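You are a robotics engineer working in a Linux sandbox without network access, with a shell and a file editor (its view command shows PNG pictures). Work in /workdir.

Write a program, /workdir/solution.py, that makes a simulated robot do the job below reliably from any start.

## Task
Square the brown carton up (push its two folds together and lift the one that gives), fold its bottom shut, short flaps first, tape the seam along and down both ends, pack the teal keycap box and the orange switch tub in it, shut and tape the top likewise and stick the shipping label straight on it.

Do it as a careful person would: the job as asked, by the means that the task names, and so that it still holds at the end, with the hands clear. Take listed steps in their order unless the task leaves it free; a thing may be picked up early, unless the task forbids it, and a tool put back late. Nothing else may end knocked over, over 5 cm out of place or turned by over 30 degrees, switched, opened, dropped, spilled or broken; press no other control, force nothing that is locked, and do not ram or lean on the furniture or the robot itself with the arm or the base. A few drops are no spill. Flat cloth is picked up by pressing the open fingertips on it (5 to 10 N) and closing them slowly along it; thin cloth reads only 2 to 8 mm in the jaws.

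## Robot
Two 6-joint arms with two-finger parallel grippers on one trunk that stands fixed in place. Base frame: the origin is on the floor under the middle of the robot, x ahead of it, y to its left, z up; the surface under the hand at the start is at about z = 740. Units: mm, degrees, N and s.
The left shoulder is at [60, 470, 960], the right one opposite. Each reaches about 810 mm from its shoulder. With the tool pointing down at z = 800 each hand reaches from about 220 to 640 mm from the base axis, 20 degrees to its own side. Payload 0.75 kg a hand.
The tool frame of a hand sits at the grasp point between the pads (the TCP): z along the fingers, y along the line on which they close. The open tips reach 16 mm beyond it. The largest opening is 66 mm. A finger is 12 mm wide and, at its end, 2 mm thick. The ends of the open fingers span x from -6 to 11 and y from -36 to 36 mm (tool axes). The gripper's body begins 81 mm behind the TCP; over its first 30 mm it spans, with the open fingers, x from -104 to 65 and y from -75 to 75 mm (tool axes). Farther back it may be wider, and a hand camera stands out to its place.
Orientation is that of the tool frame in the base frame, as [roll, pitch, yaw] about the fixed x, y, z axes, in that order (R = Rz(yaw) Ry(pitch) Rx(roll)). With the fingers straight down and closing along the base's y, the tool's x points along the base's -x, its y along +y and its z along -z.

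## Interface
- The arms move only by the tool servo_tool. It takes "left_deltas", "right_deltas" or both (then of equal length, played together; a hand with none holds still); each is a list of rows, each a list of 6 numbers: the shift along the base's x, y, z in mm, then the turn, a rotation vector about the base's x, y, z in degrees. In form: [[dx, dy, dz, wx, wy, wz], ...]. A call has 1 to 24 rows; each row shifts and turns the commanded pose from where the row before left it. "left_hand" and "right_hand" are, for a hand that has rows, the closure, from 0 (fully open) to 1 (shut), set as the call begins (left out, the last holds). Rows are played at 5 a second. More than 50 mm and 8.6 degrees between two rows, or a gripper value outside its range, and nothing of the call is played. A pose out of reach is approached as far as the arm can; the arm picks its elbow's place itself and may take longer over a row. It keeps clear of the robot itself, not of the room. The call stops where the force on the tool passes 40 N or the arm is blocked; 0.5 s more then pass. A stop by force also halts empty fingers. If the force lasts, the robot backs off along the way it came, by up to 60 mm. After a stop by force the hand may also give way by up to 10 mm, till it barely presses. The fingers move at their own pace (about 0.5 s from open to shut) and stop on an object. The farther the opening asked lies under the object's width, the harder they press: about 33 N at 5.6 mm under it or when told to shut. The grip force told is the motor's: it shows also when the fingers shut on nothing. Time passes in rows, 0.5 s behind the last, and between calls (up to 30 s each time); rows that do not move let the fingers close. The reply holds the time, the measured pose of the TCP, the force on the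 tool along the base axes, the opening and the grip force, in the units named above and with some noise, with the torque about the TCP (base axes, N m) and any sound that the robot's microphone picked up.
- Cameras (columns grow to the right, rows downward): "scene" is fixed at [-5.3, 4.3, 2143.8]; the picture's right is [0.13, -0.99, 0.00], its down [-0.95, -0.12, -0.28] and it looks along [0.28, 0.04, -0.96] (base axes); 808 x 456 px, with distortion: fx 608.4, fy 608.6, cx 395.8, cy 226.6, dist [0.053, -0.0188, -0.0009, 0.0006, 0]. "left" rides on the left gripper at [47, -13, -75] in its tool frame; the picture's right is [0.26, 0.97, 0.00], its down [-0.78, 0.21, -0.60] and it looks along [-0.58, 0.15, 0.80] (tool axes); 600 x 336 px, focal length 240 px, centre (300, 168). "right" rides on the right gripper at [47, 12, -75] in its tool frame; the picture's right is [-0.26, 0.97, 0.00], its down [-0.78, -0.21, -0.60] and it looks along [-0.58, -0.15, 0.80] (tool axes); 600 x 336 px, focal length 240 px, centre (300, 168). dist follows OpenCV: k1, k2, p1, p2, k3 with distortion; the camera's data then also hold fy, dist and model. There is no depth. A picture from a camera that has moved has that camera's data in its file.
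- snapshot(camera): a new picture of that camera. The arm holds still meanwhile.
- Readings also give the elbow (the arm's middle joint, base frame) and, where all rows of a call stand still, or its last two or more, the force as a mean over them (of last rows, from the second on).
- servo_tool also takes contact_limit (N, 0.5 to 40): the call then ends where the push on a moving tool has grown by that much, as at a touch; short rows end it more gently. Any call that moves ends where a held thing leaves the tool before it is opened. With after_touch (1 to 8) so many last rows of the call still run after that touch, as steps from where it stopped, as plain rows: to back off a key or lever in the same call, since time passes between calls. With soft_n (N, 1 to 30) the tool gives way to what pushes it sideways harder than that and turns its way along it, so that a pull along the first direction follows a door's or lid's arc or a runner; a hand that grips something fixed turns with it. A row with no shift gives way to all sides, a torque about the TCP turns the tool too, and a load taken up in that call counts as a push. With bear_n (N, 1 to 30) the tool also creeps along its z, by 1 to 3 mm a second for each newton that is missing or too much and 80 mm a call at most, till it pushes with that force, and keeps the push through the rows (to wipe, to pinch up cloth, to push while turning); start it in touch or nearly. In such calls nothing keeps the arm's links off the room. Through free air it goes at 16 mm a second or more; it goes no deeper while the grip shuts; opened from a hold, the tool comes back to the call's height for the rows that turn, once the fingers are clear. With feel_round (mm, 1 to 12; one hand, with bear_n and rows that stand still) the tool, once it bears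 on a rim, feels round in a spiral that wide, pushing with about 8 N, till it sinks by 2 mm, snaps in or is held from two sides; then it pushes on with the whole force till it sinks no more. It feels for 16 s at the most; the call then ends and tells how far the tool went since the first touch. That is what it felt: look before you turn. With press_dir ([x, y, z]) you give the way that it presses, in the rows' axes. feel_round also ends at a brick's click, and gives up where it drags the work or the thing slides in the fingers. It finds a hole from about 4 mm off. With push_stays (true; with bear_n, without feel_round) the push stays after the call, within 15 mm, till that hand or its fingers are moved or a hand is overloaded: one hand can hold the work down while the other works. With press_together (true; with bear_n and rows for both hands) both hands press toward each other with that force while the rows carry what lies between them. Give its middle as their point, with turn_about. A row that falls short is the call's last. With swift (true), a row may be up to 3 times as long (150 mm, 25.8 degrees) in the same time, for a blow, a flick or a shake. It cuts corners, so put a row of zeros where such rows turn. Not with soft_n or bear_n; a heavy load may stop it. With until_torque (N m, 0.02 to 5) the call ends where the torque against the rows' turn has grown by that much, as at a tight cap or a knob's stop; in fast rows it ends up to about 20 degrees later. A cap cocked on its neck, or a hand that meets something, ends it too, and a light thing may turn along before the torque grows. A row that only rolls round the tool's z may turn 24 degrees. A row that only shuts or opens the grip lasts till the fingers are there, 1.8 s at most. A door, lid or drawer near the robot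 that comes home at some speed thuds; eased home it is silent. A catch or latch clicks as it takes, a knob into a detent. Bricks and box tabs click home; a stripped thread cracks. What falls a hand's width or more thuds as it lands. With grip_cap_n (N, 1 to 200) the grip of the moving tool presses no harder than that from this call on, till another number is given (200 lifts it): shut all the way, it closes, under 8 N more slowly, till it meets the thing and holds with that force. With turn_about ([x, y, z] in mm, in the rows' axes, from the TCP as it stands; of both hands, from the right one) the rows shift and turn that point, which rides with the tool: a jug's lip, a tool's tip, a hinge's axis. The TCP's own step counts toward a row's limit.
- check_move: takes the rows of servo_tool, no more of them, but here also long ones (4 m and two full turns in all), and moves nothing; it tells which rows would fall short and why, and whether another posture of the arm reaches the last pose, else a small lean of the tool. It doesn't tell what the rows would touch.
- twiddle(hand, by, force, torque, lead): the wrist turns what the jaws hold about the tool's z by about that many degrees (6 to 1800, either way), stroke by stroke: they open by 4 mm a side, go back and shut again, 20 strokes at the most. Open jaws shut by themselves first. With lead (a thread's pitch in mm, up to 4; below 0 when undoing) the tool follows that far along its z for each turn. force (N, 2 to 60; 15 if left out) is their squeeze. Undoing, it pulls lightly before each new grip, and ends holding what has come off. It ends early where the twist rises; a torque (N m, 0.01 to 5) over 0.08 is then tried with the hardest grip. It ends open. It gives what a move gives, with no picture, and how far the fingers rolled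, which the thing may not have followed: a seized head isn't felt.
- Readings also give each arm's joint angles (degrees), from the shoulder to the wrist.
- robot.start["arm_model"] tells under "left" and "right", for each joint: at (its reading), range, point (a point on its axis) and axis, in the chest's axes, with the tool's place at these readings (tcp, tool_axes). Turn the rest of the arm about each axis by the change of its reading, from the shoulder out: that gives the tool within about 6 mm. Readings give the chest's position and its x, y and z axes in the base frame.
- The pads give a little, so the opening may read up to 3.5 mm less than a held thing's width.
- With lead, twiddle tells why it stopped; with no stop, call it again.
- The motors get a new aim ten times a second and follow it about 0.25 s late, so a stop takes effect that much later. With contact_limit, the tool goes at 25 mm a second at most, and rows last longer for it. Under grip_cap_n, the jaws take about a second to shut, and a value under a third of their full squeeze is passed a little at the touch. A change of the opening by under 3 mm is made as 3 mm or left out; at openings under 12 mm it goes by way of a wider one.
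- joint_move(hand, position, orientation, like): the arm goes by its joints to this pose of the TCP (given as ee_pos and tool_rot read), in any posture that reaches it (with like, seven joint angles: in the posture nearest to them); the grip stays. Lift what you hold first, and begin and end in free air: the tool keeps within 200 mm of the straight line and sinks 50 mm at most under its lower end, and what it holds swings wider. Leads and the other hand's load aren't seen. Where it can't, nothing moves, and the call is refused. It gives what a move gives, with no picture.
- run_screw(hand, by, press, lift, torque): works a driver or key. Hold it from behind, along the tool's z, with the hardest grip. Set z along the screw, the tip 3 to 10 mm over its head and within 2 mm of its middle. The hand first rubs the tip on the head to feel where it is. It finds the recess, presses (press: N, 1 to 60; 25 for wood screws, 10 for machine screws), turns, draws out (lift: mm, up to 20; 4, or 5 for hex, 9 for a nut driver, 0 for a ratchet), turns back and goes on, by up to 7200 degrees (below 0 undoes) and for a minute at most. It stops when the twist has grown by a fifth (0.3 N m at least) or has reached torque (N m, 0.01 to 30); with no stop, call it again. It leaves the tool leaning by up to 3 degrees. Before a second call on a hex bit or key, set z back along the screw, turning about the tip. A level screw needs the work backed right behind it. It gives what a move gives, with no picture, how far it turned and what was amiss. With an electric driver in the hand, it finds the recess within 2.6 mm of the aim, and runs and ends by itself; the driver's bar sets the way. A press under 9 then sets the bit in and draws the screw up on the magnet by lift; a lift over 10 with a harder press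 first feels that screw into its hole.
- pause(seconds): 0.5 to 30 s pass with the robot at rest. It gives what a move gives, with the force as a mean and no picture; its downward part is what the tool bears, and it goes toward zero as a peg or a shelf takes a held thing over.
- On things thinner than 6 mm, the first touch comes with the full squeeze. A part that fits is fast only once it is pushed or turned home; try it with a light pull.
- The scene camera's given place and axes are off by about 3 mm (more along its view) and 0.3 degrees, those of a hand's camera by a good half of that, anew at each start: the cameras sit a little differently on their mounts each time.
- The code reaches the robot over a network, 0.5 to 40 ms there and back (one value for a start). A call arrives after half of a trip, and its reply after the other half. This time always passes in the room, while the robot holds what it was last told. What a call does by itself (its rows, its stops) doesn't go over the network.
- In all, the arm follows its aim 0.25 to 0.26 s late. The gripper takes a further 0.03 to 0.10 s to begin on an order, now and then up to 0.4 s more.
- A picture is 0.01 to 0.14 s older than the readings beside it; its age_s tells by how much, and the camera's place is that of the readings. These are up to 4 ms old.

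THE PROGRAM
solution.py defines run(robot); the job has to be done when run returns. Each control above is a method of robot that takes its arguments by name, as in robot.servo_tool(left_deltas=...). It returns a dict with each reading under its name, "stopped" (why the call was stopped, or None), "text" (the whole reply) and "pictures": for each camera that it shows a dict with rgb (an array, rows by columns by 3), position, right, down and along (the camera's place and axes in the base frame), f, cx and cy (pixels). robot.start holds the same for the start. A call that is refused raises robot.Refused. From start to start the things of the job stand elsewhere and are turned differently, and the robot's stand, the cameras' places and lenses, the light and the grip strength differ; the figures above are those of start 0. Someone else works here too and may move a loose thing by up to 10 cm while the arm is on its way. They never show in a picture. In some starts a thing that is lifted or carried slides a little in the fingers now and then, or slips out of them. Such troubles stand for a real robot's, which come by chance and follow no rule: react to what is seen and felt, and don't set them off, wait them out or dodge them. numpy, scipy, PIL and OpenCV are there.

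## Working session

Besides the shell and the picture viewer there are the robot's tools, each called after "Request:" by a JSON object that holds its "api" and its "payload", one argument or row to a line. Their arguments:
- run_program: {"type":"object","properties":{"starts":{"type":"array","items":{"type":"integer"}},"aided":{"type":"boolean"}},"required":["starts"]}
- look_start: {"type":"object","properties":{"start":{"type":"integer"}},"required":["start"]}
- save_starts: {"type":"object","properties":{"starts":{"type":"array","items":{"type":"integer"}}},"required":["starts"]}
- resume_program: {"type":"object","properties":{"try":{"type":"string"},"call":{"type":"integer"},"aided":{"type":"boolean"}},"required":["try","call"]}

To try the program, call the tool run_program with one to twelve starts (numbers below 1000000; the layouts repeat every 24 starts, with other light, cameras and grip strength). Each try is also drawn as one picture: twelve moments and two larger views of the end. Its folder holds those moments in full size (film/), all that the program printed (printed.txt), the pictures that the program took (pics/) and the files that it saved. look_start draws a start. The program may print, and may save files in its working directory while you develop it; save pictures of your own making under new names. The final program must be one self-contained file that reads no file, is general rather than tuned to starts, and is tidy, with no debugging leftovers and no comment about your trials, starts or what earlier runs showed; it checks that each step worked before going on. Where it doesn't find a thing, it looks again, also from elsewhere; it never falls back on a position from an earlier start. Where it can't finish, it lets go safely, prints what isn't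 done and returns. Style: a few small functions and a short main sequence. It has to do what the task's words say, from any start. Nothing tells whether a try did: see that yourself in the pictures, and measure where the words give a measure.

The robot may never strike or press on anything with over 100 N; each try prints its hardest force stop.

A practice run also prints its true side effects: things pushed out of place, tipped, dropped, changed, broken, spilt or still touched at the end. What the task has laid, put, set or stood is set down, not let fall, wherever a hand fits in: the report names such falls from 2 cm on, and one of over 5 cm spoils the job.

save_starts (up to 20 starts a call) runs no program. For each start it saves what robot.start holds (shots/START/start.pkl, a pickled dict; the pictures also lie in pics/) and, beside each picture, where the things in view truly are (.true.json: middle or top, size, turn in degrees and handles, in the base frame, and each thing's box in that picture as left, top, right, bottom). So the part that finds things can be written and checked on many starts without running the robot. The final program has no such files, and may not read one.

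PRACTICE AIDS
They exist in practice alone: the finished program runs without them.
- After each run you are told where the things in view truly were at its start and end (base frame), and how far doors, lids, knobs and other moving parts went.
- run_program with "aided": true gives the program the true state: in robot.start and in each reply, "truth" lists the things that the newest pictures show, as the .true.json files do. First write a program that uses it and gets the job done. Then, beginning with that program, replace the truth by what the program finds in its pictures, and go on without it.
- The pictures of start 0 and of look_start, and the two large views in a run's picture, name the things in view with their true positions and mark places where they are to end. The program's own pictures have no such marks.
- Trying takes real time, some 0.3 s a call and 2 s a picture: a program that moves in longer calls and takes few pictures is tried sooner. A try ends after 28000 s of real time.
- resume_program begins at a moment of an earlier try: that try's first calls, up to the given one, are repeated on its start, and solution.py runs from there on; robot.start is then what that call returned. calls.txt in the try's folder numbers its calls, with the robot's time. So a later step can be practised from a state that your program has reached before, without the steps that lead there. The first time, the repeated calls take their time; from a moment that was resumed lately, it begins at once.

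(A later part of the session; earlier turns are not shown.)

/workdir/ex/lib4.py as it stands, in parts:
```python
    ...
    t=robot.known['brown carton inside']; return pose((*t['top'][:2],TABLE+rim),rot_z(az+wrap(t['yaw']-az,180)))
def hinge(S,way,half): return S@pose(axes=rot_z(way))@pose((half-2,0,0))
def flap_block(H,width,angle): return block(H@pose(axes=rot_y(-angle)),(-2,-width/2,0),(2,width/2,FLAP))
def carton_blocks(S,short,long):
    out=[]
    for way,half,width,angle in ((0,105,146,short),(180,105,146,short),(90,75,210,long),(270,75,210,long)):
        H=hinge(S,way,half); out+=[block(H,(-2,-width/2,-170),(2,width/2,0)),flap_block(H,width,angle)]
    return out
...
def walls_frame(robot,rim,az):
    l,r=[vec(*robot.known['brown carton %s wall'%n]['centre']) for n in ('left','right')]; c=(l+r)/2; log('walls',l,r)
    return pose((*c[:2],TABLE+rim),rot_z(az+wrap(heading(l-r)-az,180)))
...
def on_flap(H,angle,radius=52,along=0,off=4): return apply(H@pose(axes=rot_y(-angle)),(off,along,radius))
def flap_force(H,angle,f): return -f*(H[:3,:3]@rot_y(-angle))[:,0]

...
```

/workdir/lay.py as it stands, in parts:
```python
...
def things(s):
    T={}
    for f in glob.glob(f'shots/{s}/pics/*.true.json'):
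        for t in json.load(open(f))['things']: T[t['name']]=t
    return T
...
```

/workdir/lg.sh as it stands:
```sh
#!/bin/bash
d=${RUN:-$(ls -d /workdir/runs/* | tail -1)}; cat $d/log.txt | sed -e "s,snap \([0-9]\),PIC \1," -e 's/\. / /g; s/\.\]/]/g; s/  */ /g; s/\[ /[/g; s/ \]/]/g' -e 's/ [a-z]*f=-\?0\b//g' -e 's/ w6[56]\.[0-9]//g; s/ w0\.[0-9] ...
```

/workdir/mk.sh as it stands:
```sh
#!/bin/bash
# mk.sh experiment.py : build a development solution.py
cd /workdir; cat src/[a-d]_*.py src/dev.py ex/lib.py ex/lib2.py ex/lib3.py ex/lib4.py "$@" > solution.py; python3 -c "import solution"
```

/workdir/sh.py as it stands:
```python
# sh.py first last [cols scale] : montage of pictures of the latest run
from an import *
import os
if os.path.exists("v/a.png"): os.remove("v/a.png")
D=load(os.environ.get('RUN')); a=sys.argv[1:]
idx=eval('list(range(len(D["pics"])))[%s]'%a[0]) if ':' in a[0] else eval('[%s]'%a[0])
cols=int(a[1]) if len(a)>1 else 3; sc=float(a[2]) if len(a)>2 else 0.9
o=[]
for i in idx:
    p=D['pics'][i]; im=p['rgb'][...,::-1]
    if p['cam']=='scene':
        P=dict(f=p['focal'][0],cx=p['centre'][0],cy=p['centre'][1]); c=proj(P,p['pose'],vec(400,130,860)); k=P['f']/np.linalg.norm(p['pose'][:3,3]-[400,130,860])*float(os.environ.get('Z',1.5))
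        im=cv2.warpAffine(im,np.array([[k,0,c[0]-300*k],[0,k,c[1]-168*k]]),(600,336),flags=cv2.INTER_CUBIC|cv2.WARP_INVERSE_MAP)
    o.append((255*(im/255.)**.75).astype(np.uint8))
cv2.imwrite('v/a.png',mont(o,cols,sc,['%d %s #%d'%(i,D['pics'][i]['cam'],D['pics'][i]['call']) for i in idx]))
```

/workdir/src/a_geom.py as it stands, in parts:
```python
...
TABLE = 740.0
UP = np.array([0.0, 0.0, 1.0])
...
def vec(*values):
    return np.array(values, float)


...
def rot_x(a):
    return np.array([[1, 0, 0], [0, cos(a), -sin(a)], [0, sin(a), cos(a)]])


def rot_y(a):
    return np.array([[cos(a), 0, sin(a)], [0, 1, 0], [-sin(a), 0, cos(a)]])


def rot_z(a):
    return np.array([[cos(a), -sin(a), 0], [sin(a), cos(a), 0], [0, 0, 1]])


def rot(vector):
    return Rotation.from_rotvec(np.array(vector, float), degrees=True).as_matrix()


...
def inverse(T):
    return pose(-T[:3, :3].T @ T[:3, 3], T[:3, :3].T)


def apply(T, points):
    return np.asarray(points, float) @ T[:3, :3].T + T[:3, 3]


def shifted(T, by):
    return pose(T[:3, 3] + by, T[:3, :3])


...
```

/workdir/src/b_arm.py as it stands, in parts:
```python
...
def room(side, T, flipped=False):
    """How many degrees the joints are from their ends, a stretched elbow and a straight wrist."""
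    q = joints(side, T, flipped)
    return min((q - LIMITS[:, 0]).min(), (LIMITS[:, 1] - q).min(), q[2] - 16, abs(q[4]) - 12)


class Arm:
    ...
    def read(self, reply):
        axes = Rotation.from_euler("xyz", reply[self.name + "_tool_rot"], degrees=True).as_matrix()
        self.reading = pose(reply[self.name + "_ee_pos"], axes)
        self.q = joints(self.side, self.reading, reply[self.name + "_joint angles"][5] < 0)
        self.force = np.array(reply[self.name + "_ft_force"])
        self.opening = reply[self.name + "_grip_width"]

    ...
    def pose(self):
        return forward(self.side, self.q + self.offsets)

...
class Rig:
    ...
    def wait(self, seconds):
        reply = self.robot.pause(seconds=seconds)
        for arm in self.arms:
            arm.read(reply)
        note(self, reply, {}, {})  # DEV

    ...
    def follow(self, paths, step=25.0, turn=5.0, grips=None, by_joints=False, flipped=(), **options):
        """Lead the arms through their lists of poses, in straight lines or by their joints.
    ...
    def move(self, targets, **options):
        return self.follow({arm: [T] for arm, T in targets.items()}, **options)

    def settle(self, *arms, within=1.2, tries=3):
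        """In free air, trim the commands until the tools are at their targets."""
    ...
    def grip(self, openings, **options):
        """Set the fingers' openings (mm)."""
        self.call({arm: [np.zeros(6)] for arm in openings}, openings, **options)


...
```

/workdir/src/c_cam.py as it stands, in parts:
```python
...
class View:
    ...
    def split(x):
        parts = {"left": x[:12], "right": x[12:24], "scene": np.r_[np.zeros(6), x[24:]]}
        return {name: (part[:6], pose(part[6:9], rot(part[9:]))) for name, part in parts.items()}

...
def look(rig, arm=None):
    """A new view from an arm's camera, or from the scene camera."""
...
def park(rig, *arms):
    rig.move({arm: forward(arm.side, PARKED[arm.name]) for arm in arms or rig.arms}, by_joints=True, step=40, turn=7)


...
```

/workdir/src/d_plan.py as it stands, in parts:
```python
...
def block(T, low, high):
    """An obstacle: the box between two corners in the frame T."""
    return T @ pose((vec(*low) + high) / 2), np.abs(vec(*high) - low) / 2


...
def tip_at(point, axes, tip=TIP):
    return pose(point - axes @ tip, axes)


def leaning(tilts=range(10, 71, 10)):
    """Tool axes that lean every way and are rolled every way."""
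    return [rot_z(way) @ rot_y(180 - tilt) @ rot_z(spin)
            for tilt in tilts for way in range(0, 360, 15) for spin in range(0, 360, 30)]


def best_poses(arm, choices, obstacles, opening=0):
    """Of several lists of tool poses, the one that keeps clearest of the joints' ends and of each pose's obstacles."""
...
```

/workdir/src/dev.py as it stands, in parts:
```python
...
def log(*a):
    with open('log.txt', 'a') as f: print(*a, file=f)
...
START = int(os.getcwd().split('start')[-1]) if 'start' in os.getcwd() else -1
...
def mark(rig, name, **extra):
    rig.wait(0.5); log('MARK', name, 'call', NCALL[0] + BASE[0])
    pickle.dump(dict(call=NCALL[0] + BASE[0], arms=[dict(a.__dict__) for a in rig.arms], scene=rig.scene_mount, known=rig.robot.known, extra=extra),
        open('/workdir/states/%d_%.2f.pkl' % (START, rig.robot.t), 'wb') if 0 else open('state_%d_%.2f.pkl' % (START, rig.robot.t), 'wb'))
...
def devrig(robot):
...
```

View /workdir/v/a.png

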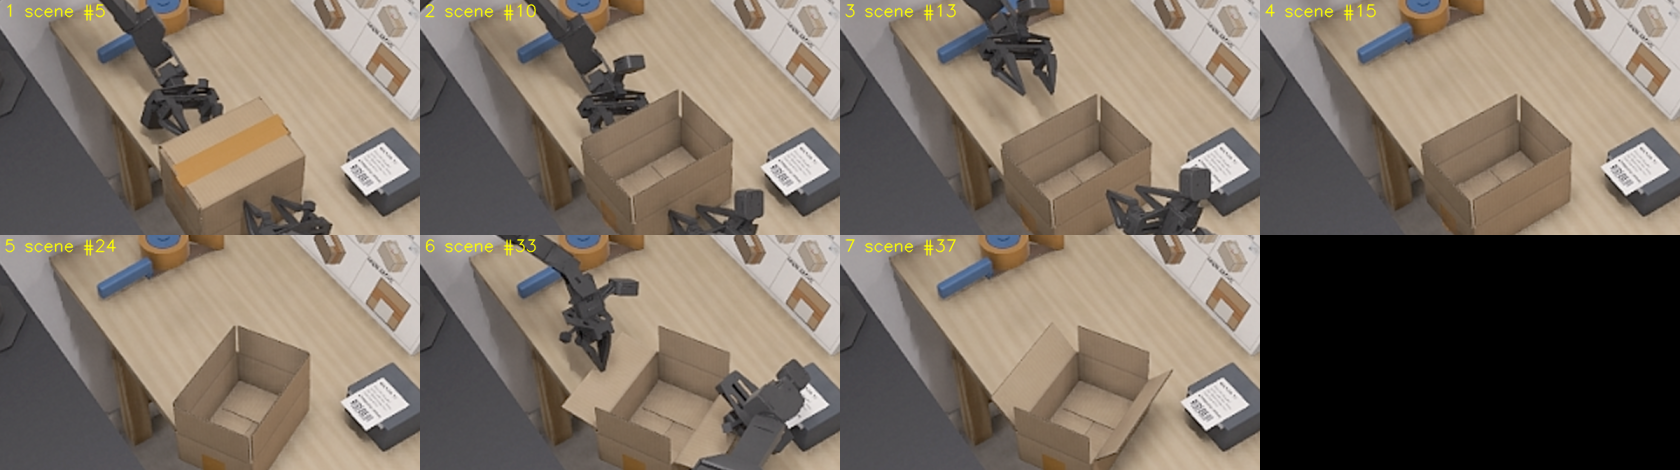

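```bash
cd /workdir && python3 - <<'E'
from lay import *
T=things(9)
for n in ('shipping label','label feeder','teal keycap box','orange switch tub'): print({k:v for k,v in T[n].items() if k!='box'})
for s in range(24):
    T=things(s); print(s,[ (T[n]['centre'][:2],T[n]['yaw']) for n in ('shipping label',) if n in T],[ (T[n]['centre'][:2],T[n]['yaw']) for n in ('label feeder',) if n in T],end='; ')
E
python3 - <<'E'
s=open('/workdir/ex/lib4.py').read()
s=s.replace("pose((half-2,0,0))","pose((half+2,0,0))")
s+='''
def open_blocks(S,short,long):
    out=[]
    for way,half,width,angle,z in ((0,105,146,short,92),(180,105,146,short,92),(90,75,214,long,96),(270,75,214,long,96)):
        H=hinge(S@pose((0,0,z)),way,half); out+=[block(H,(-2,-width/2,-z),(2,width/2,0)),flap_block(H,width,angle)]
    return out
def pack(rig,arm,picks,places,grasps,S,width):
    B=open_blocks(S,0,-38); opts=[]
    for H in grasps:
        for A in picks:
            if room(arm.side,A@H)<12: continue
            for G in places: opts.append([G@H,shifted(G@H,50*UP),shifted(G@H,170*UP),A@H,shifted(A@H,170*UP)])
    P=best_poses(arm,opts,[B,B,[],[],[]],width+10)
    rig.move({arm:shifted(P[3],90*UP)},by_joints=True,grips={arm:66}); rig.move({arm:shifted(P[3],35*UP)}); rig.settle(arm)
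    rig.move({arm:P[3]},step=10); rig.grip({arm:0}); rig.move({arm:P[4]}); rig.move({arm:P[2]},by_joints=True); rig.settle(arm); look(rig)
    rig.move({arm:shifted(P[0],25*UP)},step=15); rig.settle(arm); rig.move({arm:P[0]},step=6); look(rig); rig.grip({arm:width+9}); rig.move({arm:P[2]},step=15)
def pack_all(rig,S):
    R=rig.right; K=rig.robot.known
    t=K['teal keycap box']; top=lambda t,h,a:pose((*t['centre'][:2],TABLE+h),rot_z(a))
    pack(rig,R,[top(t,32,t['yaw']+a) for a in (0,180)],[S@pose((x,-22,10+32+3),rot_x(-8)@rot_z(a)) for x in (-20,0,20) for a in (0,180)],
        [tip_at(vec(g,0,-17),rot_y(180+k)) for g in (-20,0,20) for k in (-20,-10,0,10)],S,50)
    t=K['orange switch tub']
    pack(rig,R,[top(t,62,a) for a in range(0,360,30)],[S@pose((0,40,10+62),rot_z(a)) for a in (75,90,105,255,270,285)],[pose((0,0,-12),rot_y(180+k)) for k in (-20,-10,0,10)],S,54)
'''
open('/workdir/ex/lib4.py','w').write(s)
E
cat > ex/e16.py <<'E'
def main(robot):
    rig=devrig(robot); L,R=rig.arms; look(rig)
    S=walls_frame(robot,0,27); pack_all(rig,S); park(rig); look(rig); mark(rig,'packed')
    log([apply(inverse(walls_frame(robot,0,27)),robot.known[n]['centre']) for n in ('teal keycap box','orange switch tub')])
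    S=walls_frame(robot,92,27)
    H={L:hinge(S,0,105),R:hinge(S,180,105)}; ax={}; r=48
    spot=lambda a,A,k,off=4,z=0:tip_at(on_flap(H[a],k,r+max(0,60-k)/6,0,off)+z*UP,rot(H[a][:3,1]*-.2*(min(k,100)-100))@A)
    for a in rig.arms:
        mid=block(H[a],(-400,-300,0),(-107,300,400))
        ax[a]=best_poses(a,[[spot(a,A,k) for k in (100,150,0)]+[spot(a,A,0,25,50)] for A in leaning((10,20,28))],[carton_blocks(S,k,-38)[4:]+[mid] for k in (90,150)]+[carton_blocks(S,0,-38),[]])[0][:3,:3]
    at=lambda k,off=4,f=0,z=0:{a:(spot(a,ax[a],k,off,z),flap_force(H[a],k,f)) for a in rig.arms}
    rig.move(at(0,25,0,50),by_joints=True,grips={L:0,R:0}); rig.move(at(0,25))
    rig.follow({a:[at(k,f=4*min(1,k/30))[a] for k in np.linspace(0,150,11)] for a in rig.arms},step=10,batch=6); rig.wait(0.5); look(rig)
    rig.follow({a:[at(k,10)[a] for k in np.linspace(140,70,3)] for a in rig.arms},step=15); rig.move(at(70,10,0,80)); park(rig); look(rig); mark(rig,'over')
E
./mk.sh ex/e16.py
```

```text
{'name': 'shipping label', 'centre': [604.0, -105.0, 815.0], 'size': [76.0, 100.0, 0.0], 'yaw': -90.0, 'tilt': 0, 'foot_top_z': [814.0, 816.0]}
{'name': 'label feeder', 'centre': [637.0, -105.0, 777.0], 'size': [120.0, 118.0, 75.0], 'yaw': -90.0, 'tilt': 0, 'foot_top_z': [740.0, 815.0]}
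{'name': 'teal keycap box', 'centre': [364.0, -174.0, 756.0], 'size': [130.0, 50.0, 32.0], 'yaw': 49.0, 'tilt': 0, 'foot_top_z': [740.0, 772.0]}
{'name': 'orange switch tub', 'centre': [513.0, -202.0, 771.0], 'size': [54.0, 54.0, 62.0], 'yaw': -179.0, 'tilt': 0, 'foot_top_z': [740.0, 802.0]}
0 [([541.0, -128.0], -92.0)] [([574.0, -129.0], -92.0)]; 1 [([561.0, -129.0], -72.0)] [([592.0, -118.0], -72.0)]; 2 [([604.0, -105.0], -90.0)] [([637.0, -105.0], -90.0)]; 3 [([599.0, 20.0], -110.0)] [([630.0, 9.0], -110.0)]; 4 [([634.0, -122.0], -101.0)] []; 5 [([546.0, 20.0], -103.0)] [([578.0, 13.0], -103.0)]; 6 [([556.0, 65.0], -102.0)] [([589.0, 58.0], -102.0)]; 7 [([554.0, -105.0], -90.0)] [([587.0, -105.0], -90.0)]; 8 [([580.0, -97.0], -91.0)] [([613.0, -97.0], -91.0)]; 9 [([604.0, -105.0], -90.0)] [([637.0, -105.0], -90.0)]; 10 [([569.0, 70.0], -71.0)] [([600.0, 81.0], -71.0)]; 11 [([555.0, -90.0], -74.0)] [([587.0, -81.0], -74.0)]; 12 [([601.0, -49.0], -109.0)] [([632.0, -60.0], -109.0)]; 13 [([427.0, -118.0], -75.0)] [([459.0, -110.0], -75.0)]; 14 [([571.0, -1.0], -82.0)] [([604.0, 3.0], -82.0)]; 15 [([554.0, -105.0], -90.0)] [([587.0, -105.0], -90.0)]; 16 [([642.0, -112.0], -105.0)] []; 17 [([597.0, 91.0], -55.0)] [([624.0, 110.0], -55.0)]; 18 [([593.0, 57.0], -125.0)] [([620.0, 38.0], -125.0)]; 19 [([604.0, -105.0], -90.0)] [([637.0, -105.0], -90.0)]; 20 [([604.0, -105.0], -90.0)] []; 21 [([496.0, -121.0], -106.0)] [([528.0, -130.0], -106.0)]; 22 [([550.0, -112.0], -56.0)] [([577.0, -93.0], -56.0)]; 23 [([617.0, -42.0], -88.0)] []; 
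```

Request:
{"api": "resume_program", "payload": {
  "try": "049_start9",
  "call": 308,
  "aided": true
}}

```text
start 9: the program ran to its end; ended at 588 s after 46 calls; force stops 0; side effects: none; picture: runs/050_start9/film.png
truly, at the start (base frame, mm): teal keycap box middle [364.0, -174.0, 756.0], turned 49.0 degrees; brown carton inside top [472.0, 248.0, 818.0], turned -95.0 degrees; orange switch tub middle [513.0, -202.0, 771.0], turned -179.0 degrees; shipping label middle [604.0, -105.0, 815.0], turned -90.0 degrees; brown carton right bottom flap middle [417.0, 72.0, 744.0], turned to -0.0 degrees (shut 90.0, open 0.0); brown carton back bottom flap middle [415.0, 103.0, 751.0], turned to 0.0 degrees (shut 90.0, open 0.0); brown carton front bottom flap middle [428.0, 252.0, 742.0], turned to 0.0 degrees (shut 90.0, open 0.0); brown carton left bottom flap middle [434.0, 282.0, 748.0], turned to 0.0 degrees (shut 90.0, open 0.0); brown carton back wall middle [499.0, 96.0, 751.0], turned to 178.0 degrees (shut 90.0, open 0.0); label feeder middle [637.0, -105.0, 777.0], turned -90.0 degrees; brown carton left wall middle [514.0, 275.0, 748.0], turned to 2.0 degrees (shut 90.0, open 0.0); brown carton back top flap middle [583.0, 89.0, 751.0], turned to 0.0 degrees (shut 90.0, open 0.0); brown carton front top flap middle [595.0, 238.0, 742.0], turned to 0.0 degrees (shut 90.0, open 0.0); brown carton left top flap middle [593.0, 269.0, 748.0], turned to 0.0 degrees (shut 90.0, open 0.0)
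truly, at the end (base frame, mm): brown carton middle [359.0, 80.0, 787.0], turned 26.0 degrees; teal keycap box middle [386.0, -18.0, 767.0], turned 26.0 degrees; brown carton inside top [393.0, 10.0, 750.0], turned 26.0 degrees; orange switch tub middle [375.0, 53.0, 774.0], turned -49.0 degrees; shipping label middle [604.0, -105.0, 815.0], turned -90.0 degrees; sticker roll middle [416.0, -500.0, 752.0], turned 90.0 degrees; blue tape gun middle [480.0, 499.0, 769.0], turned 6.0 degrees; brown carton front top flap middle [348.0, 104.0, 862.0], turned to -38.7 degrees (shut 90.0, open 0.0); teal t-shirt middle [600.0, -755.0, 742.0], its own corners (two of the hem, then the upper outer ends) [[331.0, -586.0, 742.0], [350.0, -950.0, 743.0], [741.0, -1022.0, 743.0], [712.0, -474.0, 743.0]], the middle of its top edge [824.0, -743.0, 742.0], 100% lying open
truly, parts that move: brown carton right bottom flap turns from 90 (shut) to 0 (open) degrees: -0 at the start, -0 to 89.7 on the way, 89.6 at the end; brown carton back bottom flap turns from 90 (shut) to 0 (open) degrees: 0 at the start, 0 to 88.2 on the way, 88 at the end; brown carton front bottom flap turns from 90 (shut) to 0 (open) degrees: 0 at the start, 0 to 88 on the way, 88 at the end; brown carton left bottom flap turns from 90 (shut) to 0 (open) degrees: 0 at the start, 0 to 89.6 on the way, 89.6 at the end; brown carton back wall turns from 90 (shut) to 0 (open) degrees: 178 at the start, 92.6 to 178 on the way, 92.6 at the end; brown carton left wall turns from 90 (shut) to 0 (open) degrees: 2 at the start, 2 to 87.4 on the way, 87.4 at the end; brown carton back top flap turns from 90 (shut) to 0 (open) degrees: 0 at the start, -77.7 to 0.3 on the way, -37.6 at the end; brown carton front top flap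 turns from 90 (shut) to 0 (open) degrees: 0 at the start, -79.1 to 3 on the way, -38.7 at the end
```

```bash
cd /workdir && W=170 ./lg.sh | grep -v PIC | sed 's/ [fbrl]bf=[0-9]*//g; s/ lw=87//; s/C\[359 80 787\] y26 t88//'; Z=1.3 python3 sh.py 1: 4 0.7
```

```text
walls [299 -34 790] [492 59 790]
plan right 3 gap 4 [59 51 64 -14 62 38] [0.22, -0.05, -0.98]
#2 n16 r p[448 -340 861] e[1 1 0 0 0 0] F[-6 -4 0] |  btf=-38 ftf=-39 
#3 n3 r p[448 -340 806] e[1 1 0 0 0 0] F[3 0 3] |  btf=-38 ftf=-39 
#4 n1 r p[446 -342 805] e[-1 -1 -2 0 0 0] F[7 2 -3] |  btf=-38 ftf=-39 
#5 n1 r p[444 -341 805] e[-3 0 -1 0 1 0] F[4 2 -4] |  btf=-38 ftf=-39 
#6 n1 r p[450 -341 808] e[3 0 2 0 -1 0] F[-1 0 -4] |  btf=-38 ftf=-39 
#7 n4 r p[449 -341 774] e[2 0 3 0 0 0] F[0 0 3] |  btf=-38 ftf=-39 
#8 n1 r p[449 -342 773] e[3 -1 2 0 0 0] F[0 0 4] w48.1 |  btf=-38 ftf=-39 
#9 n7 r p[447 -342 943] e[1 -1 2 1 0 0] F[-1 1 -6] w48.1 |  btf=-38 ftf=-39 
#10 n15 r p[387 -16 960] e[1 1 5 1 0 0] F[-6 -11 -4] w48.1 |  btf=-38 ftf=-39 
#11 n1 r p[388 -18 953] e[1 -2 -1 0 0 0] F[2 1 1] w48.1 |  btf=-38 ftf=-39 
#12 n1 r p[387 -17 954] e[0 -1 0 0 0 0] F[-8 -12 -4] w48.1 |  btf=-38 ftf=-39 
#14 n10 r p[387 -16 811] e[0 0 2 0 0 0] F[0 2 2] w48.1 |  btf=-38 ftf=-39 
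#15 n1 r p[387 -17 808] e[0 -1 -2 0 0 0] F[-6 -11 0] w48.1 |  btf=-38 ftf=-39 
#16 n1 r p[387 -16 808] e[1 0 -2 0 0 0] F[7 11 -4] w48.1 |  btf=-38 ftf=-39 
#17 n1 r p[387 -17 810] e[0 0 1 0 0 0] F[7 11 -4] w48.1 |  btf=-38 ftf=-39 
#18 n5 r p[387 -17 787] e[1 -1 3 0 0 0] F[2 2 4] w48.1 | C[359 80 788] y26 t88 btf=-38 ftf=-39 
#20 n1 r p[387 -17 785] e[1 0 1 0 0 0] F[-1 -2 2] w59.3 | C[361 77 793] y26 t92 btf=-37 ftf=-38 
#21 n12 r p[387 -16 955] e[0 0 0 0 0 0] F[1 1 -3] w59.1 | C[361 77 793] y26 t92 btf=-37 ftf=-38 
plan right 14 gap 19 [54 54 56 17 58 -55] [-0.06, 0.34, -0.94]
#22 n20 r p[498 -418 879] e[-2 1 -1 0 0 0] F[8 2 -2] | C[361 77 793] y26 t92 btf=-37 ftf=-38 
#23 n3 r p[500 -418 824] e[0 1 -1 0 0 0] F[2 1 2] | C[361 77 793] y26 t92 btf=-37 ftf=-38 
#24 n1 r p[499 -420 824] e[-1 -1 -1 0 0 0] F[-1 0 -6] | C[361 77 793] y26 t92 btf=-37 ftf=-38 
#25 n1 r p[501 -419 826] e[1 0 1 0 0 0] F[-1 1 -6] | C[361 77 793] y26 t92 btf=-37 ftf=-38 
#26 n1 r p[499 -418 825] e[-1 1 0 1 0 0] F[8 2 -3] | C[361 77 793] y26 t92 btf=-37 ftf=-38 
#27 n4 r p[500 -419 792] e[0 0 2 0 0 0] F[1 1 2] | C[361 77 793] y26 t92 btf=-37 ftf=-38 
#28 n1 r p[499 -420 791] e[-1 -1 1 0 0 0] F[0 0 3] w50.9 | C[361 77 793] y26 t92 btf=-37 ftf=-38 
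#29 n7 r p[498 -420 959] e[-2 -1 -1 0 0 0] F[0 0 -5] w50.9 | C[361 77 793] y26 t92 btf=-37 ftf=-38 
#31 n5 r p[376 47 975] e[-2 -2 5 1 0 1] F[-10 -12 -4] w50.9 | C[361 77 793] y26 t92 ftf=-38 btf=-37 
#32 n1 r p[380 47 970] e[2 -1 0 0 0 0] F[-10 -14 -6] w50.9 | C[361 77 793] y26 t92 ftf=-38 btf=-37 
#33 n1 r p[379 49 970] e[1 1 0 0 0 0] F[0 -2 -1] w50.9 | C[361 77 793] y26 t92 ftf=-38 btf=-37 
#34 n1 r p[377 49 971] e[-2 0 1 0 0 0] F[-10 -15 -5] w50.9 | C[361 77 793] y26 t92 ftf=-38 btf=-37 
#36 n10 r p[377 52 825] e[-1 4 0 0 0 0] F[1 0 2] w50.9 |  ftf=-38 btf=-37 
#37 n1 r p[379 46 823] e[1 -2 -2 0 0 0] F[7 9 -4] w50.9 | C[361 77 793] y26 t92 ftf=-38 btf=-37 
#38 n1 r p[378 48 826] e[0 -1 1 0 0 0] F[-6 -8 0] w50.9 | C[361 77 793] y26 t92 ftf=-38 btf=-37 
#39 n1 r p[378 51 827] e[0 2 2 0 0 0] F[-8 -10 0] w50.9 | C[360 79 790] y26 t90 ftf=-38 btf=-37 
#40 n5 r p[377 50 801] e[-1 1 1 0 0 0] F[2 2 2] w50.9 | C[360 78 791] y26 t91 ftf=-38 btf=-37 
#42 n1 r p[376 50 800] e[-3 1 0 0 0 0] F[-4 -5 2] w62.9 |  ftf=-38 btf=-37 
#43 n12 r p[376 49 973] e[-2 0 3 1 0 0] F[-9 -14 -3] w62.9 |  ftf=-38 btf=-37 
#44 n23 l p[305 452 1040] e[-5 4 -3 1 0 0] F[0 1 0] | r p[281 -570 1005] e[3 2 -1 0 0 0] F[5 -3 2] w62.9 |  ftf=-38 
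#46 n0  ftf=-38 
MARK packed call 354
walls [299 -34 790] [492 59 790]
walls [299 -34 790] [492 59 790]
[array([-21.8, -23.4, 27]), array([-0.9, 45.4, 34])]
walls [299 -34 790] [492 59 790]
plan left -9 gap 36 [39 73 11 27 105 13] [-0.41, -0.23, -0.88]
plan right 18 gap 21 [63 33 86 -15 45 -18] [0.3, 0.17, -0.94]
[28.6 68.4 11.4 46.7 121.1 16.6]
FAILED the left arm does not reach [527 74 950]
```

View /workdir/v/a.png

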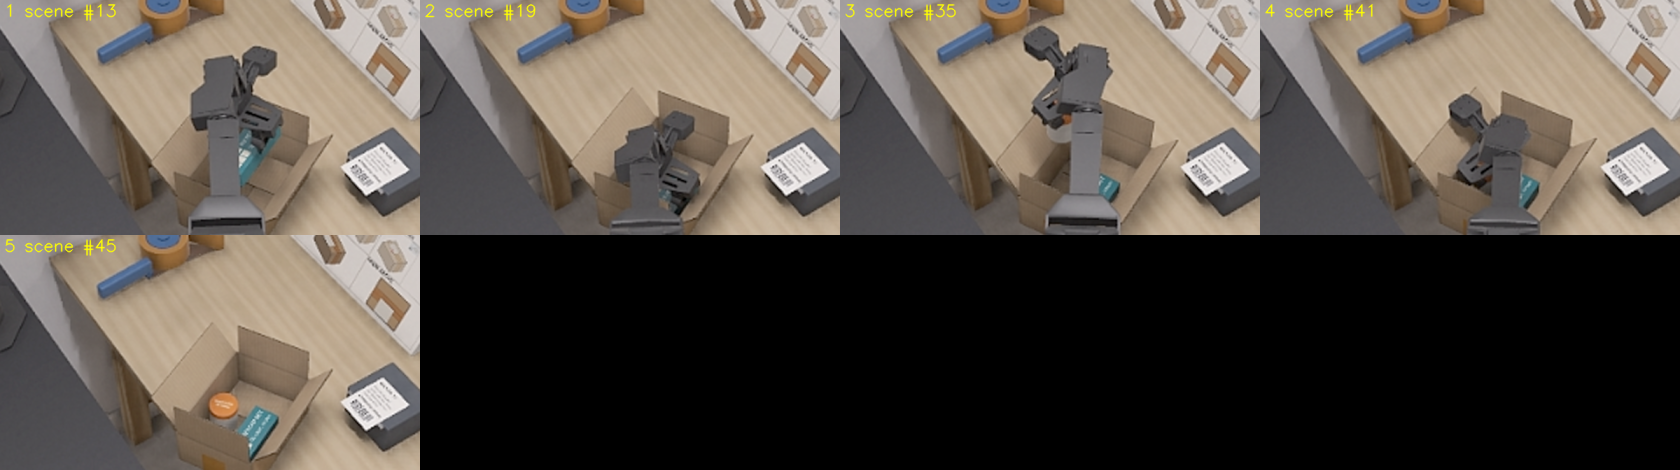

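```bash
cd /workdir && python3 - <<'E'
s=open('/workdir/ex/lib4.py').read()
s+='''
def tuck(rig,S,long=0,r=48):
    L,R=rig.arms; H={L:hinge(S,0,105),R:hinge(S,180,105)}; ax={}
    spot=lambda a,A,k,off=0,z=0:tip_at(on_flap(H[a],k,r+max(0,60-k)/6,0,off+4+max(0,45-k)/4)+z*UP,A)
    for a in rig.arms:
        mid=block(H[a],(-400,-300,0),(-107,300,400))
        ax[a]=best_poses(a,[[spot(a,A,k) for k in (100,150,0)]+[spot(a,A,0,15,35)] for A in leaning((10,20,28))],[carton_blocks(S,k,long)[4:]+[mid] for k in (90,150)]+[[],[]])[0][:3,:3]
    at=lambda k,off=0,f=0,z=0:{a:(spot(a,ax[a],k,off,z),flap_force(H[a],k,f)) for a in rig.arms}
    rig.move(at(0,15,0,35),by_joints=True,grips={L:0,R:0}); rig.move(at(0,15))
    rig.follow({a:[at(k,f=4*min(1,k/30))[a] for k in np.linspace(0,150,11)] for a in rig.arms},step=10,batch=6); rig.wait(0.5); look(rig)
    rig.follow({a:[at(k,6)[a] for k in np.linspace(140,70,3)] for a in rig.arms},step=15); rig.move(at(70,6,0,80))
def fold_long(rig,S,begin,until=95,push=7,radius=55):
    H={a:hinge(S,180-90*a.side,75) for a in rig.arms}
    def spot(a,axes,angle,off=0,z=0):
        return tip_at(on_flap(H[a],angle,radius+max(0,-angle)/8,0,off+4+max(0,-angle)/8)+z*UP,rot(H[a][:3,1]*-.2*(angle-45))@axes)
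    axes={}
    for a in rig.arms:
        key=(45,begin,until); mid=block(H[a],(-400,-300,0),(-77,300,400))
        axes[a]=best_poses(a,[[spot(a,x,k) for k in key]+[spot(a,x,begin,30),spot(a,x,60,25,40)] for x in leaning()],[carton_blocks(S,90,k)+[mid] for k in key]+[[],[]])[0][:3,:3]
    at=lambda angle,off=0,z=0,f=0:{a:(spot(a,axes[a],angle,off,z),flap_force(H[a],angle,f)) for a in rig.arms}
    rig.move(at(begin,45,70),by_joints=True,grips={a:0 for a in rig.arms}); rig.move(at(begin,30))
    rig.follow({a:[at(k,0,0,push*np.clip((k-begin)/60,0,1))[a] for k in np.linspace(begin,until,10)] for a in rig.arms},step=10,batch=5)
    rig.move(at(until,0,0,push+4)); look(rig)
    rig.move(at(80,25),step=10); rig.move(at(60,25,40))
'''
open('/workdir/ex/lib4.py','w').write(s)
E
cat > ex/e17.py <<'E'
def main(robot):
    rig=devrig(robot); L,R=rig.arms; look(rig)
    tuck(rig,walls_frame(robot,92,27),-38); park(rig); look(rig); mark(rig,'over')
    fold_long(rig,walls_frame(robot,96,27),-38); park(rig); look(rig); mark(rig,'long')
E
./mk.sh ex/e17.py
```

```text
(no output)
```

Request:
{"api": "resume_program", "payload": {
  "try": "050_start9",
  "call": 354,
  "aided": true
}}

```text
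start 9: the program crashed; ended at 587 s after 0 calls; force stops 0; side effects: none; picture: runs/051_start9/film.png
truly, at the start (base frame, mm): teal keycap box middle [364.0, -174.0, 756.0], turned 49.0 degrees; brown carton inside top [472.0, 248.0, 818.0], turned -95.0 degrees; orange switch tub middle [513.0, -202.0, 771.0], turned -179.0 degrees; shipping label middle [604.0, -105.0, 815.0], turned -90.0 degrees; brown carton right bottom flap middle [417.0, 72.0, 744.0], turned to -0.0 degrees (shut 90.0, open 0.0); brown carton back bottom flap middle [415.0, 103.0, 751.0], turned to 0.0 degrees (shut 90.0, open 0.0); brown carton front bottom flap middle [428.0, 252.0, 742.0], turned to 0.0 degrees (shut 90.0, open 0.0); brown carton left bottom flap middle [434.0, 282.0, 748.0], turned to 0.0 degrees (shut 90.0, open 0.0); brown carton back wall middle [499.0, 96.0, 751.0], turned to 178.0 degrees (shut 90.0, open 0.0); label feeder middle [637.0, -105.0, 777.0], turned -90.0 degrees; brown carton left wall middle [514.0, 275.0, 748.0], turned to 2.0 degrees (shut 90.0, open 0.0); brown carton back top flap middle [583.0, 89.0, 751.0], turned to 0.0 degrees (shut 90.0, open 0.0); brown carton front top flap middle [595.0, 238.0, 742.0], turned to 0.0 degrees (shut 90.0, open 0.0); brown carton left top flap middle [593.0, 269.0, 748.0], turned to 0.0 degrees (shut 90.0, open 0.0)
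truly, at the end (base frame, mm): brown carton middle [359.0, 80.0, 787.0], turned 26.0 degrees; teal keycap box middle [386.0, -19.0, 767.0], turned 26.0 degrees; brown carton inside top [393.0, 10.0, 750.0], turned 26.0 degrees; orange switch tub middle [375.0, 53.0, 774.0], turned -49.0 degrees; shipping label middle [604.0, -105.0, 815.0], turned -90.0 degrees; sticker roll middle [416.0, -500.0, 752.0], turned 90.0 degrees; blue tape gun middle [480.0, 499.0, 769.0], turned 6.0 degrees; brown carton front top flap middle [348.0, 104.0, 862.0], turned to -38.7 degrees (shut 90.0, open 0.0); teal t-shirt middle [600.0, -755.0, 742.0], its own corners (two of the hem, then the upper outer ends) [[331.0, -586.0, 742.0], [350.0, -950.0, 743.0], [741.0, -1022.0, 743.0], [712.0, -474.0, 743.0]], the middle of its top edge [824.0, -743.0, 742.0], 100% lying open
truly, parts that move: brown carton right bottom flap turns from 90 (shut) to 0 (open) degrees: -0 at the start, -0 to 89.6 on the way, 89.6 at the end; brown carton back bottom flap turns from 90 (shut) to 0 (open) degrees: 0 at the start, 0 to 88.1 on the way, 88 at the end; brown carton front bottom flap turns from 90 (shut) to 0 (open) degrees: 0 at the start, 0 to 88 on the way, 88 at the end; brown carton left bottom flap turns from 90 (shut) to 0 (open) degrees: 0 at the start, 0 to 89.6 on the way, 89.6 at the end; brown carton back wall turns from 90 (shut) to 0 (open) degrees: 178 at the start, 92.6 to 178 on the way, 92.6 at the end; brown carton left wall turns from 90 (shut) to 0 (open) degrees: 2 at the start, 2 to 87.4 on the way, 87.4 at the end; brown carton back top flap turns from 90 (shut) to 0 (open) degrees: 0 at the start, -38 to 0 on the way, -37.6 at the end; brown carton front top flap turns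 from 90 (shut) to 0 (open) degrees: 0 at the start, -39.2 to 0 on the way, -38.7 at the end
Traceback (most recent call last):
  File "solution.py", line 640, in run
    try: main(Counting(robot))
         ~~~~^^^^^^^^^^^^^^^^^
  File "solution.py", line 911, in main
    rig=devrig(robot); L,R=rig.arms; look(rig)
  File "solution.py", line 614, in devrig
    d = pickle.load(open(sorted(glob.glob('/workdir/runs/*/state_%d_%.2f.pkl' % (START, robot.start['t'])))[-1], 'rb'))
                         ~~~~~~~~~~~~~~~~~~~~~~~~~~~~~~~~~~~~~~~~~~~~~~~~~~~~~~~~~~~~~~~~~~~~~~~~~~~~~~~~~~^^^^
IndexError: list index out of range
```

```bash
cd /workdir && W=190 ./lg.sh | grep -v PIC | sed 's/ [fbrl]bf=[0-9]*//g; s/ lw=87//; s/C\[359 80 787\] y26 t88//'; Z=1.3 python3 sh.py 1: 4 0.7
```

```text
cat: /workdir/runs/051_start9/log.txt: No such file or directory
Traceback (most recent call last):
  File "/workdir/sh.py", line 15, in <module>
    cv2.imwrite('v/a.png',mont(o,cols,sc,['%d %s #%d'%(i,D['pics'][i]['cam'],D['pics'][i]['call']) for i in idx]))
                          ~~~~^^^^^^^^^^^^^^^^^^^^^^^^^^^^^^^^^^^^^^^^^^^^^^^^^^^^^^^^^^^^^^^^^^^^^^^^^^^^^^^^^^^
  File "/workdir/mont.py", line 4, in mont
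    h=max(i.shape[0] for i in ims); w=max(i.shape[1] for i in ims)
ValueError: max() iterable argument is empty
```

View /workdir/v/a.png

```text
The path /workdir/v/a.png does not exist. Please provide a valid path.
```

```bash
cd /workdir && ls runs/050_start9/; tail -3 runs/050_start9/calls.txt | cut -c1-150; python3 - <<'E'
s=open('/workdir/src/dev.py').read()
s=s.replace("sorted(glob.glob('/workdir/runs/*/state_%d_%.2f.pkl' % (START, robot.start['t'])))[-1]","min(sorted(glob.glob('/workdir/runs/*/state_%d_*.pkl' % START))[::-1], key=lambda f: round(abs(float(f[:-4].split('_')[-1]) - robot.start['t']), 1))")
open('/workdir/src/dev.py','w').write(s)
E
./mk.sh ex/e17.py
```

```text
calls.txt
dump.pkl
film
film.png
log.txt
pics
printed.txt
solution.py
state_9_587.70.pkl
352 586.6 s servo_tool
353 586.7 s snapshot
354 587.7 s pause
```

Request:
{"api": "resume_program", "payload": {
  "try": "050_start9",
  "call": 354,
  "aided": true
}}

```text
start 9: the program ran to its end; ended at 643 s after 30 calls; force stops 0; side effects: none; picture: runs/052_start9/film.png
truly, at the start (base frame, mm): teal keycap box middle [364.0, -174.0, 756.0], turned 49.0 degrees; brown carton inside top [472.0, 248.0, 818.0], turned -95.0 degrees; orange switch tub middle [513.0, -202.0, 771.0], turned -179.0 degrees; shipping label middle [604.0, -105.0, 815.0], turned -90.0 degrees; brown carton right bottom flap middle [417.0, 72.0, 744.0], turned to -0.0 degrees (shut 90.0, open 0.0); brown carton back bottom flap middle [415.0, 103.0, 751.0], turned to 0.0 degrees (shut 90.0, open 0.0); brown carton front bottom flap middle [428.0, 252.0, 742.0], turned to 0.0 degrees (shut 90.0, open 0.0); brown carton left bottom flap middle [434.0, 282.0, 748.0], turned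 to 0.0 degrees (shut 90.0, open 0.0); brown carton back wall middle [499.0, 96.0, 751.0], turned to 178.0 degrees (shut 90.0, open 0.0); label feeder middle [637.0, -105.0, 777.0], turned -90.0 degrees; brown carton left wall middle [514.0, 275.0, 748.0], turned to 2.0 degrees (shut 90.0, open 0.0); brown carton back top flap middle [583.0, 89.0, 751.0], turned to 0.0 degrees (shut 90.0, open 0.0); brown carton front top flap middle [595.0, 238.0, 742.0], turned to 0.0 degrees (shut 90.0, open 0.0); brown carton left top flap middle [593.0, 269.0, 748.0], turned to 0.0 degrees (shut 90.0, open 0.0)
truly, at the end (base frame, mm): brown carton middle [360.0, 24.0, 787.0], turned 41.0 degrees; teal keycap box middle [407.0, -66.0, 766.0], turned 42.0 degrees; orange switch tub middle [380.0, 1.0, 774.0], turned -33.0 degrees; shipping label middle [604.0, -105.0, 815.0], turned -90.0 degrees; sticker roll middle [416.0, -500.0, 752.0], turned 90.0 degrees; blue tape gun middle [480.0, 499.0, 769.0], turned 6.0 degrees
truly, parts that move: brown carton right bottom flap turns from 90 (shut) to 0 (open) degrees: -0 at the start, -0 to 89.6 on the way, 89.6 at the end; brown carton back bottom flap turns from 90 (shut) to 0 (open) degrees: 0 at the start, 0 to 0 on the way, 0 at the end; brown carton front bottom flap turns from 90 (shut) to 0 (open) degrees: 0 at the start, 0 to 88.1 on the way, 88.1 at the end; brown carton left bottom flap turns from 90 (shut) to 0 (open) degrees: 0 at the start, 0 to 0 on the way, 0 at the end; brown carton back wall turns from 90 (shut) to 0 (open) degrees: 178 at the start, 90.1 to 178 on the way, 90.1 at the end; brown carton left wall turns from 90 (shut) to 0 (open) degrees: 2 at the start, 2 to 89.9 on the way, 89.9 at the end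; brown carton back top flap turns from 90 (shut) to 0 (open) degrees: 0 at the start, -37.6 to 8.7 on the way, -5 at the end; brown carton front top flap turns from 90 (shut) to 0 (open) degrees: 0 at the start, -38.7 to 8.7 on the way, -5.8 at the end
```

```bash
cd /workdir && W=190 ./lg.sh | grep -v PIC | sed 's/ [fbrl]bf=[0-9]*//g; s/ lw=87//; s/C\[359 80 787\] y26 t88//'; Z=1.3 python3 sh.py 1: 4 0.7
```

```text
walls [299 -34 790] [492 59 790]
plan left -8 gap 17 [39 45 66 30 60 11] [-0.12, -0.45, -0.88]
plan right 19 gap 21 [63 33 86 -15 45 -18] [0.3, 0.17, -0.94]
#3 n7 l p[522 80 941] e[-1 1 1 1 0 0] F[-14 11 -2] | r p[266 -46 942] e[-1 1 1 0 0 0] F[-2 -7 0] |  ftf=-38 btf=-37 
#4 n2 l p[524 79 907] e[1 1 3 0 0 0] F[4 -3 3] | r p[267 -46 906] e[0 2 0 0 0 0] F[1 1 4] |  ftf=-38 btf=-37 
#5 n6 l p[483 60 899] e[11 6 92 0 -1 0] F[15 -6 1] | r p[310 -24 899] e[-9 -2 91 0 0 0] F[-8 -10 1] |  rtf=20 ltf=22 ftf=-38 btf=-37 
#6 n6 l p[461 50 871] e[-10 -4 64 0 -1 1] F[7 -2 5] | r p[338 -12 870] e[19 11 62 1 0 0] F[-4 -6 5] | C[359 80 788] y26 t89 rtf=61 ltf=65 ftf=-38 btf=-37 
#7 n6 l p[459 48 829] e[-13 -5 23 0 0 0] F[-7 2 6] | r p[339 -12 832] e[20 10 24 1 0 0] F[4 4 4] | C[359 80 788] y26 t89 ltf=111 rtf=119 ftf=-38 btf=-37 
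#8 n4 l p[465 44 824] e[-6 -10 17 -1 0 -1] F[-18 8 15] | r p[333 -20 819] e[14 3 11 1 -2 0] F[11 8 7] | C[361 77 792] y25 t92 ltf=130 rtf=128 ftf=-38 btf=-37 
#9 n0 C[362 77 792] y25 t92 ltf=130 rtf=128 ftf=-38 btf=-37 
#11 n5 l p[460 50 873] e[1 3 1 1 0 0] F[-2 1 -4] | r p[332 -17 871] e[0 0 -2 0 0 0] F[0 1 -5] | C[360 80 787] y25 t88 ltf=71 rtf=71 ftf=-38 btf=-37 
#12 n4 l p[459 50 952] e[0 3 0 0 0 0] F[-1 2 -5] | r p[332 -15 954] e[0 1 0 0 0 0] F[0 0 -4] | C[360 80 787] y25 t88 rtf=71 ltf=71 ftf=-38 btf=-37 
#13 n21 l p[309 449 1041] e[-1 1 -3 1 0 0] F[4 -2 2] | r p[280 -570 1007] e[2 2 1 0 0 0] F[5 -3 2] | C[360 80 787] y25 t88 ftf=-38 
#15 n0 C[360 80 787] y25 t88 ftf=-38 
MARK over call 369
walls [301 -37 790] [493 58 790]
plan left 15 gap 22 [39 24 106 73 38 133] [-0.0, -0.77, -0.64]
plan right 18 gap 23 [35 37 82 59 57 18] [-0.2, 0.74, -0.64]
#17 n13 l p[322 168 924] e[-3 2 -1 0 0 0] F[1 0 2] | r p[473 -140 930] e[0 3 5 1 0 1] F[-9 -4 1] | C[360 80 787] y25 t88 btf=-37 ftf=-38 rtf=71 ltf=71 
#18 n3 l p[328 157 865] e[-2 2 0 0 0 0] F[-4 3 3] | r p[468 -130 867] e[1 3 3 1 0 1] F[0 -1 2] | C[360 80 787] y25 t88 btf=-37 ftf=-38 rtf=71 ltf=71 
#19 n5 l p[341 130 888] e[-45 88 41 -23 -11 0] F[-2 2 -6] | r p[454 -102 890] e[43 -82 44 23 11 1] F[10 2 -3] | C[360 80 787] y25 t88 btf=-31 ftf=-31 rtf=71 ltf=71 
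#20 n5 l p[361 98 896] e[-25 57 49 -16 -8 0] F[-8 12 1] | r p[442 -72 900] e[31 -52 53 16 8 0] F[2 -7 -4] | C[360 82 790] y24 t90 rtf=71 ltf=71 
#21 n5 l p[384 85 877] e[-2 44 31 -8 -4 1] F[-14 28 6] | r p[460 -74 889] e[49 -55 42 9 3 -4] F[2 -21 2] | C[367 71 792] y23 t92 ftf=8 btf=8 rtf=71 ltf=71 lw=89 
#22 n5 l p[383 85 877] e[-3 44 31 -8 -4 1] F[-1 3 0] | r p[463 -76 889] e[52 -56 42 9 3 -4] F[-2 -2 0] | STOP stopped in row 1 (right hand): the arm was blocked (hand on something outside); 
#23 n4 l p[381 62 842] e[-5 21 -4 1 1 0] F[4 -4 0] | r p[491 -90 862] e[80 -71 15 1 -2 -9] F[7 3 -2] | STOP stopped in row 4 (right hand): the arm was blocked (hand on something outside); th
#25 n11 l p[377 60 870] e[-6 12 -15 3 1 -1] F[-1 0 3] | r p[489 -86 908] e[75 -60 23 1 -3 -10] F[-2 -2 1] | STOP stopped in row 11 (right hand): the arm was blocked (hand on something outsid
#26 n4 l p[377 62 949] e[2 -1 10 -1 -1 0] F[6 -7 -1] | r p[421 -34 955] e[-1 6 16 2 -1 1] F[1 0 -4] | C[360 24 787] y41 t88 ftf=-5 btf=-5 rtf=70 ltf=71 lw=89 
#28 n3 l p[311 446 1052] e[1 -2 9 1 1 0] F[6 -1 2] | r p[278 -565 1020] e[0 6 14 1 -1 1] F[4 -2 2] | C[360 24 787] y41 t88 
#30 n0 C[360 24 787] y41 t88 
MARK long call 384
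```

View /workdir/v/a.png

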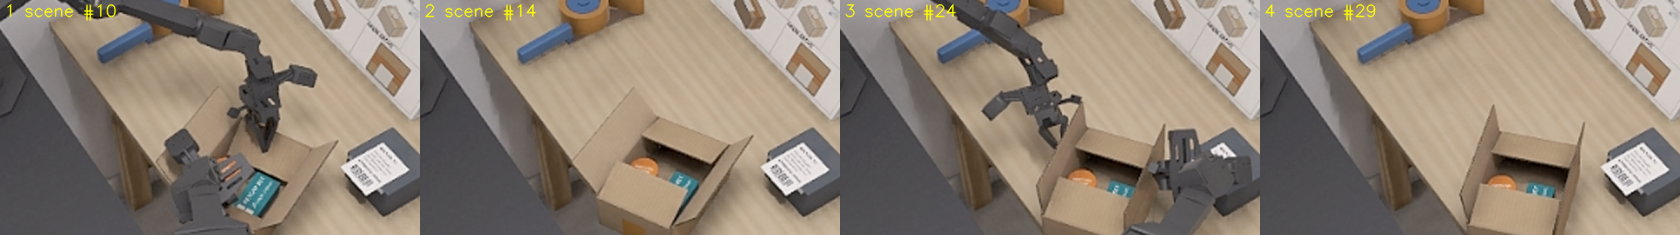

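```bash
cd /workdir && grep -v snap runs/035_start9/log.txt | sed -e 's/ [lr] p\[[^]]*\] e\[[^]]*\]//g; s/w0\.[0-9] |//g; s/\. / /g; s/  */ /g' | grep -o '^#[0-9]* t[0-9]* n[0-9]*\|F\[[^]]*\]\|[lr]bf=[0-9]*' | tr '\n' ' ' | sed 's/#/\n#/g'; grep "parts that" -r runs/035_start9/*.txt | cut -c1-300
```

```text
#4 t202 n4 F[-8 5 -3.] F[ -4 -10 -3.] rbf=52 lbf=72 
#5 t202 n2 F[ 14 -11 2.] F[0 1 3.] rbf=52 lbf=72 
#6 t205 n11 F[ 1 -4 5.] F[5 6 7.] lbf=113 rbf=105 
#7 t206 n0 lbf=114 rbf=106 
#9 t208 n7 F[-12 9 -4.] F[ 7 11 0.] rbf=57 lbf=75 
#10 t210 n0 rbf=57 lbf=75 
#11 t215 n0 rbf=57 lbf=75 
#12 t218 n9 F[ 0 -4 4.] F[8 9 3.] lbf=130 rbf=120 
#13 t219 n0 lbf=131 rbf=120 
#15 t221 n7 F[-12 9 -3.] F[ 6 10 1.] rbf=65 lbf=89 
#16 t222 n0 rbf=65 lbf=89 
#17 t228 n0 rbf=65 lbf=89 
#18 t230 n9 F[-16 6 6.] F[12 12 3.] lbf=133 rbf=132 
#19 t231 n0 lbf=132 rbf=132 
#21 t233 n7 F[-12 9 -3.] F[ 7 10 1.] lbf=89 rbf=93 
#22 t235 n0 lbf=89 rbf=93 
#23 t240 n0 lbf=89 rbf=93 
#24 t244 n13 F[-18 3 10.] F[16 16 5.] lbf=133 rbf=133 
#25 t244 n0 lbf=133 rbf=132 
#27 t247 n10 F[-12 9 -3.] F[ 6 10 0.] lbf=90 rbf=91 
#28 t249 n0 lbf=90 rbf=91 
#29 t254 n0 lbf=90 rbf=91 
#30 t255 n3 F[-14 9 -4.] F[ 1 -1 -4.] lbf=90 rbf=91 
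#32 t256 n0 lbf=90 rbf=91 
```

```bash
cd /workdir && cat > ex/e18.py <<'E'
def main(robot):
    rig=devrig(robot); L,R=rig.arms; look(rig)
    S=walls_frame(robot,92,27); r=48; long=-38
    H={L:hinge(S,0,105),R:hinge(S,180,105)}; ax={}
    spot=lambda a,A,k,off=0,z=0:tip_at(on_flap(H[a],k,r+max(0,60-k)/6,0,off+4+max(0,45-k)/4)+z*UP,A)
    for a in rig.arms:
        mid=block(H[a],(-400,-300,0),(-107,300,400))
        ax[a]=best_poses(a,[[spot(a,A,k) for k in (100,150)]+[spot(a,A,60,15,35)] for A in leaning((10,20,28))],[carton_blocks(S,k,long)[4:]+[mid] for k in (90,150)]+[[]])[0][:3,:3]
    at=lambda k,off=0,f=0,z=0:{a:(spot(a,ax[a],k,off,z),flap_force(H[a],k,f)) for a in rig.arms}
    rig.move(at(60,15,0,35),by_joints=True,grips={L:0,R:0}); rig.move(at(60,15))
    for top,f,wait in ((125,4,6),(145,4,.5),(145,9,.5),(150,14,3)):
        rig.follow({a:[at(k,f=4)[a] for k in np.linspace(70,top,5)] for a in rig.arms},step=10); rig.move(at(top,f=f)); rig.wait(wait)
        rig.follow({a:[at(k,6)[a] for k in np.linspace(top,55,3)] for a in rig.arms},step=15); rig.wait(1)
    rig.move(at(70,6,0,80)); park(rig); look(rig); mark(rig,'over')
E
./mk.sh ex/e18.py
```

```text
(no output)
```

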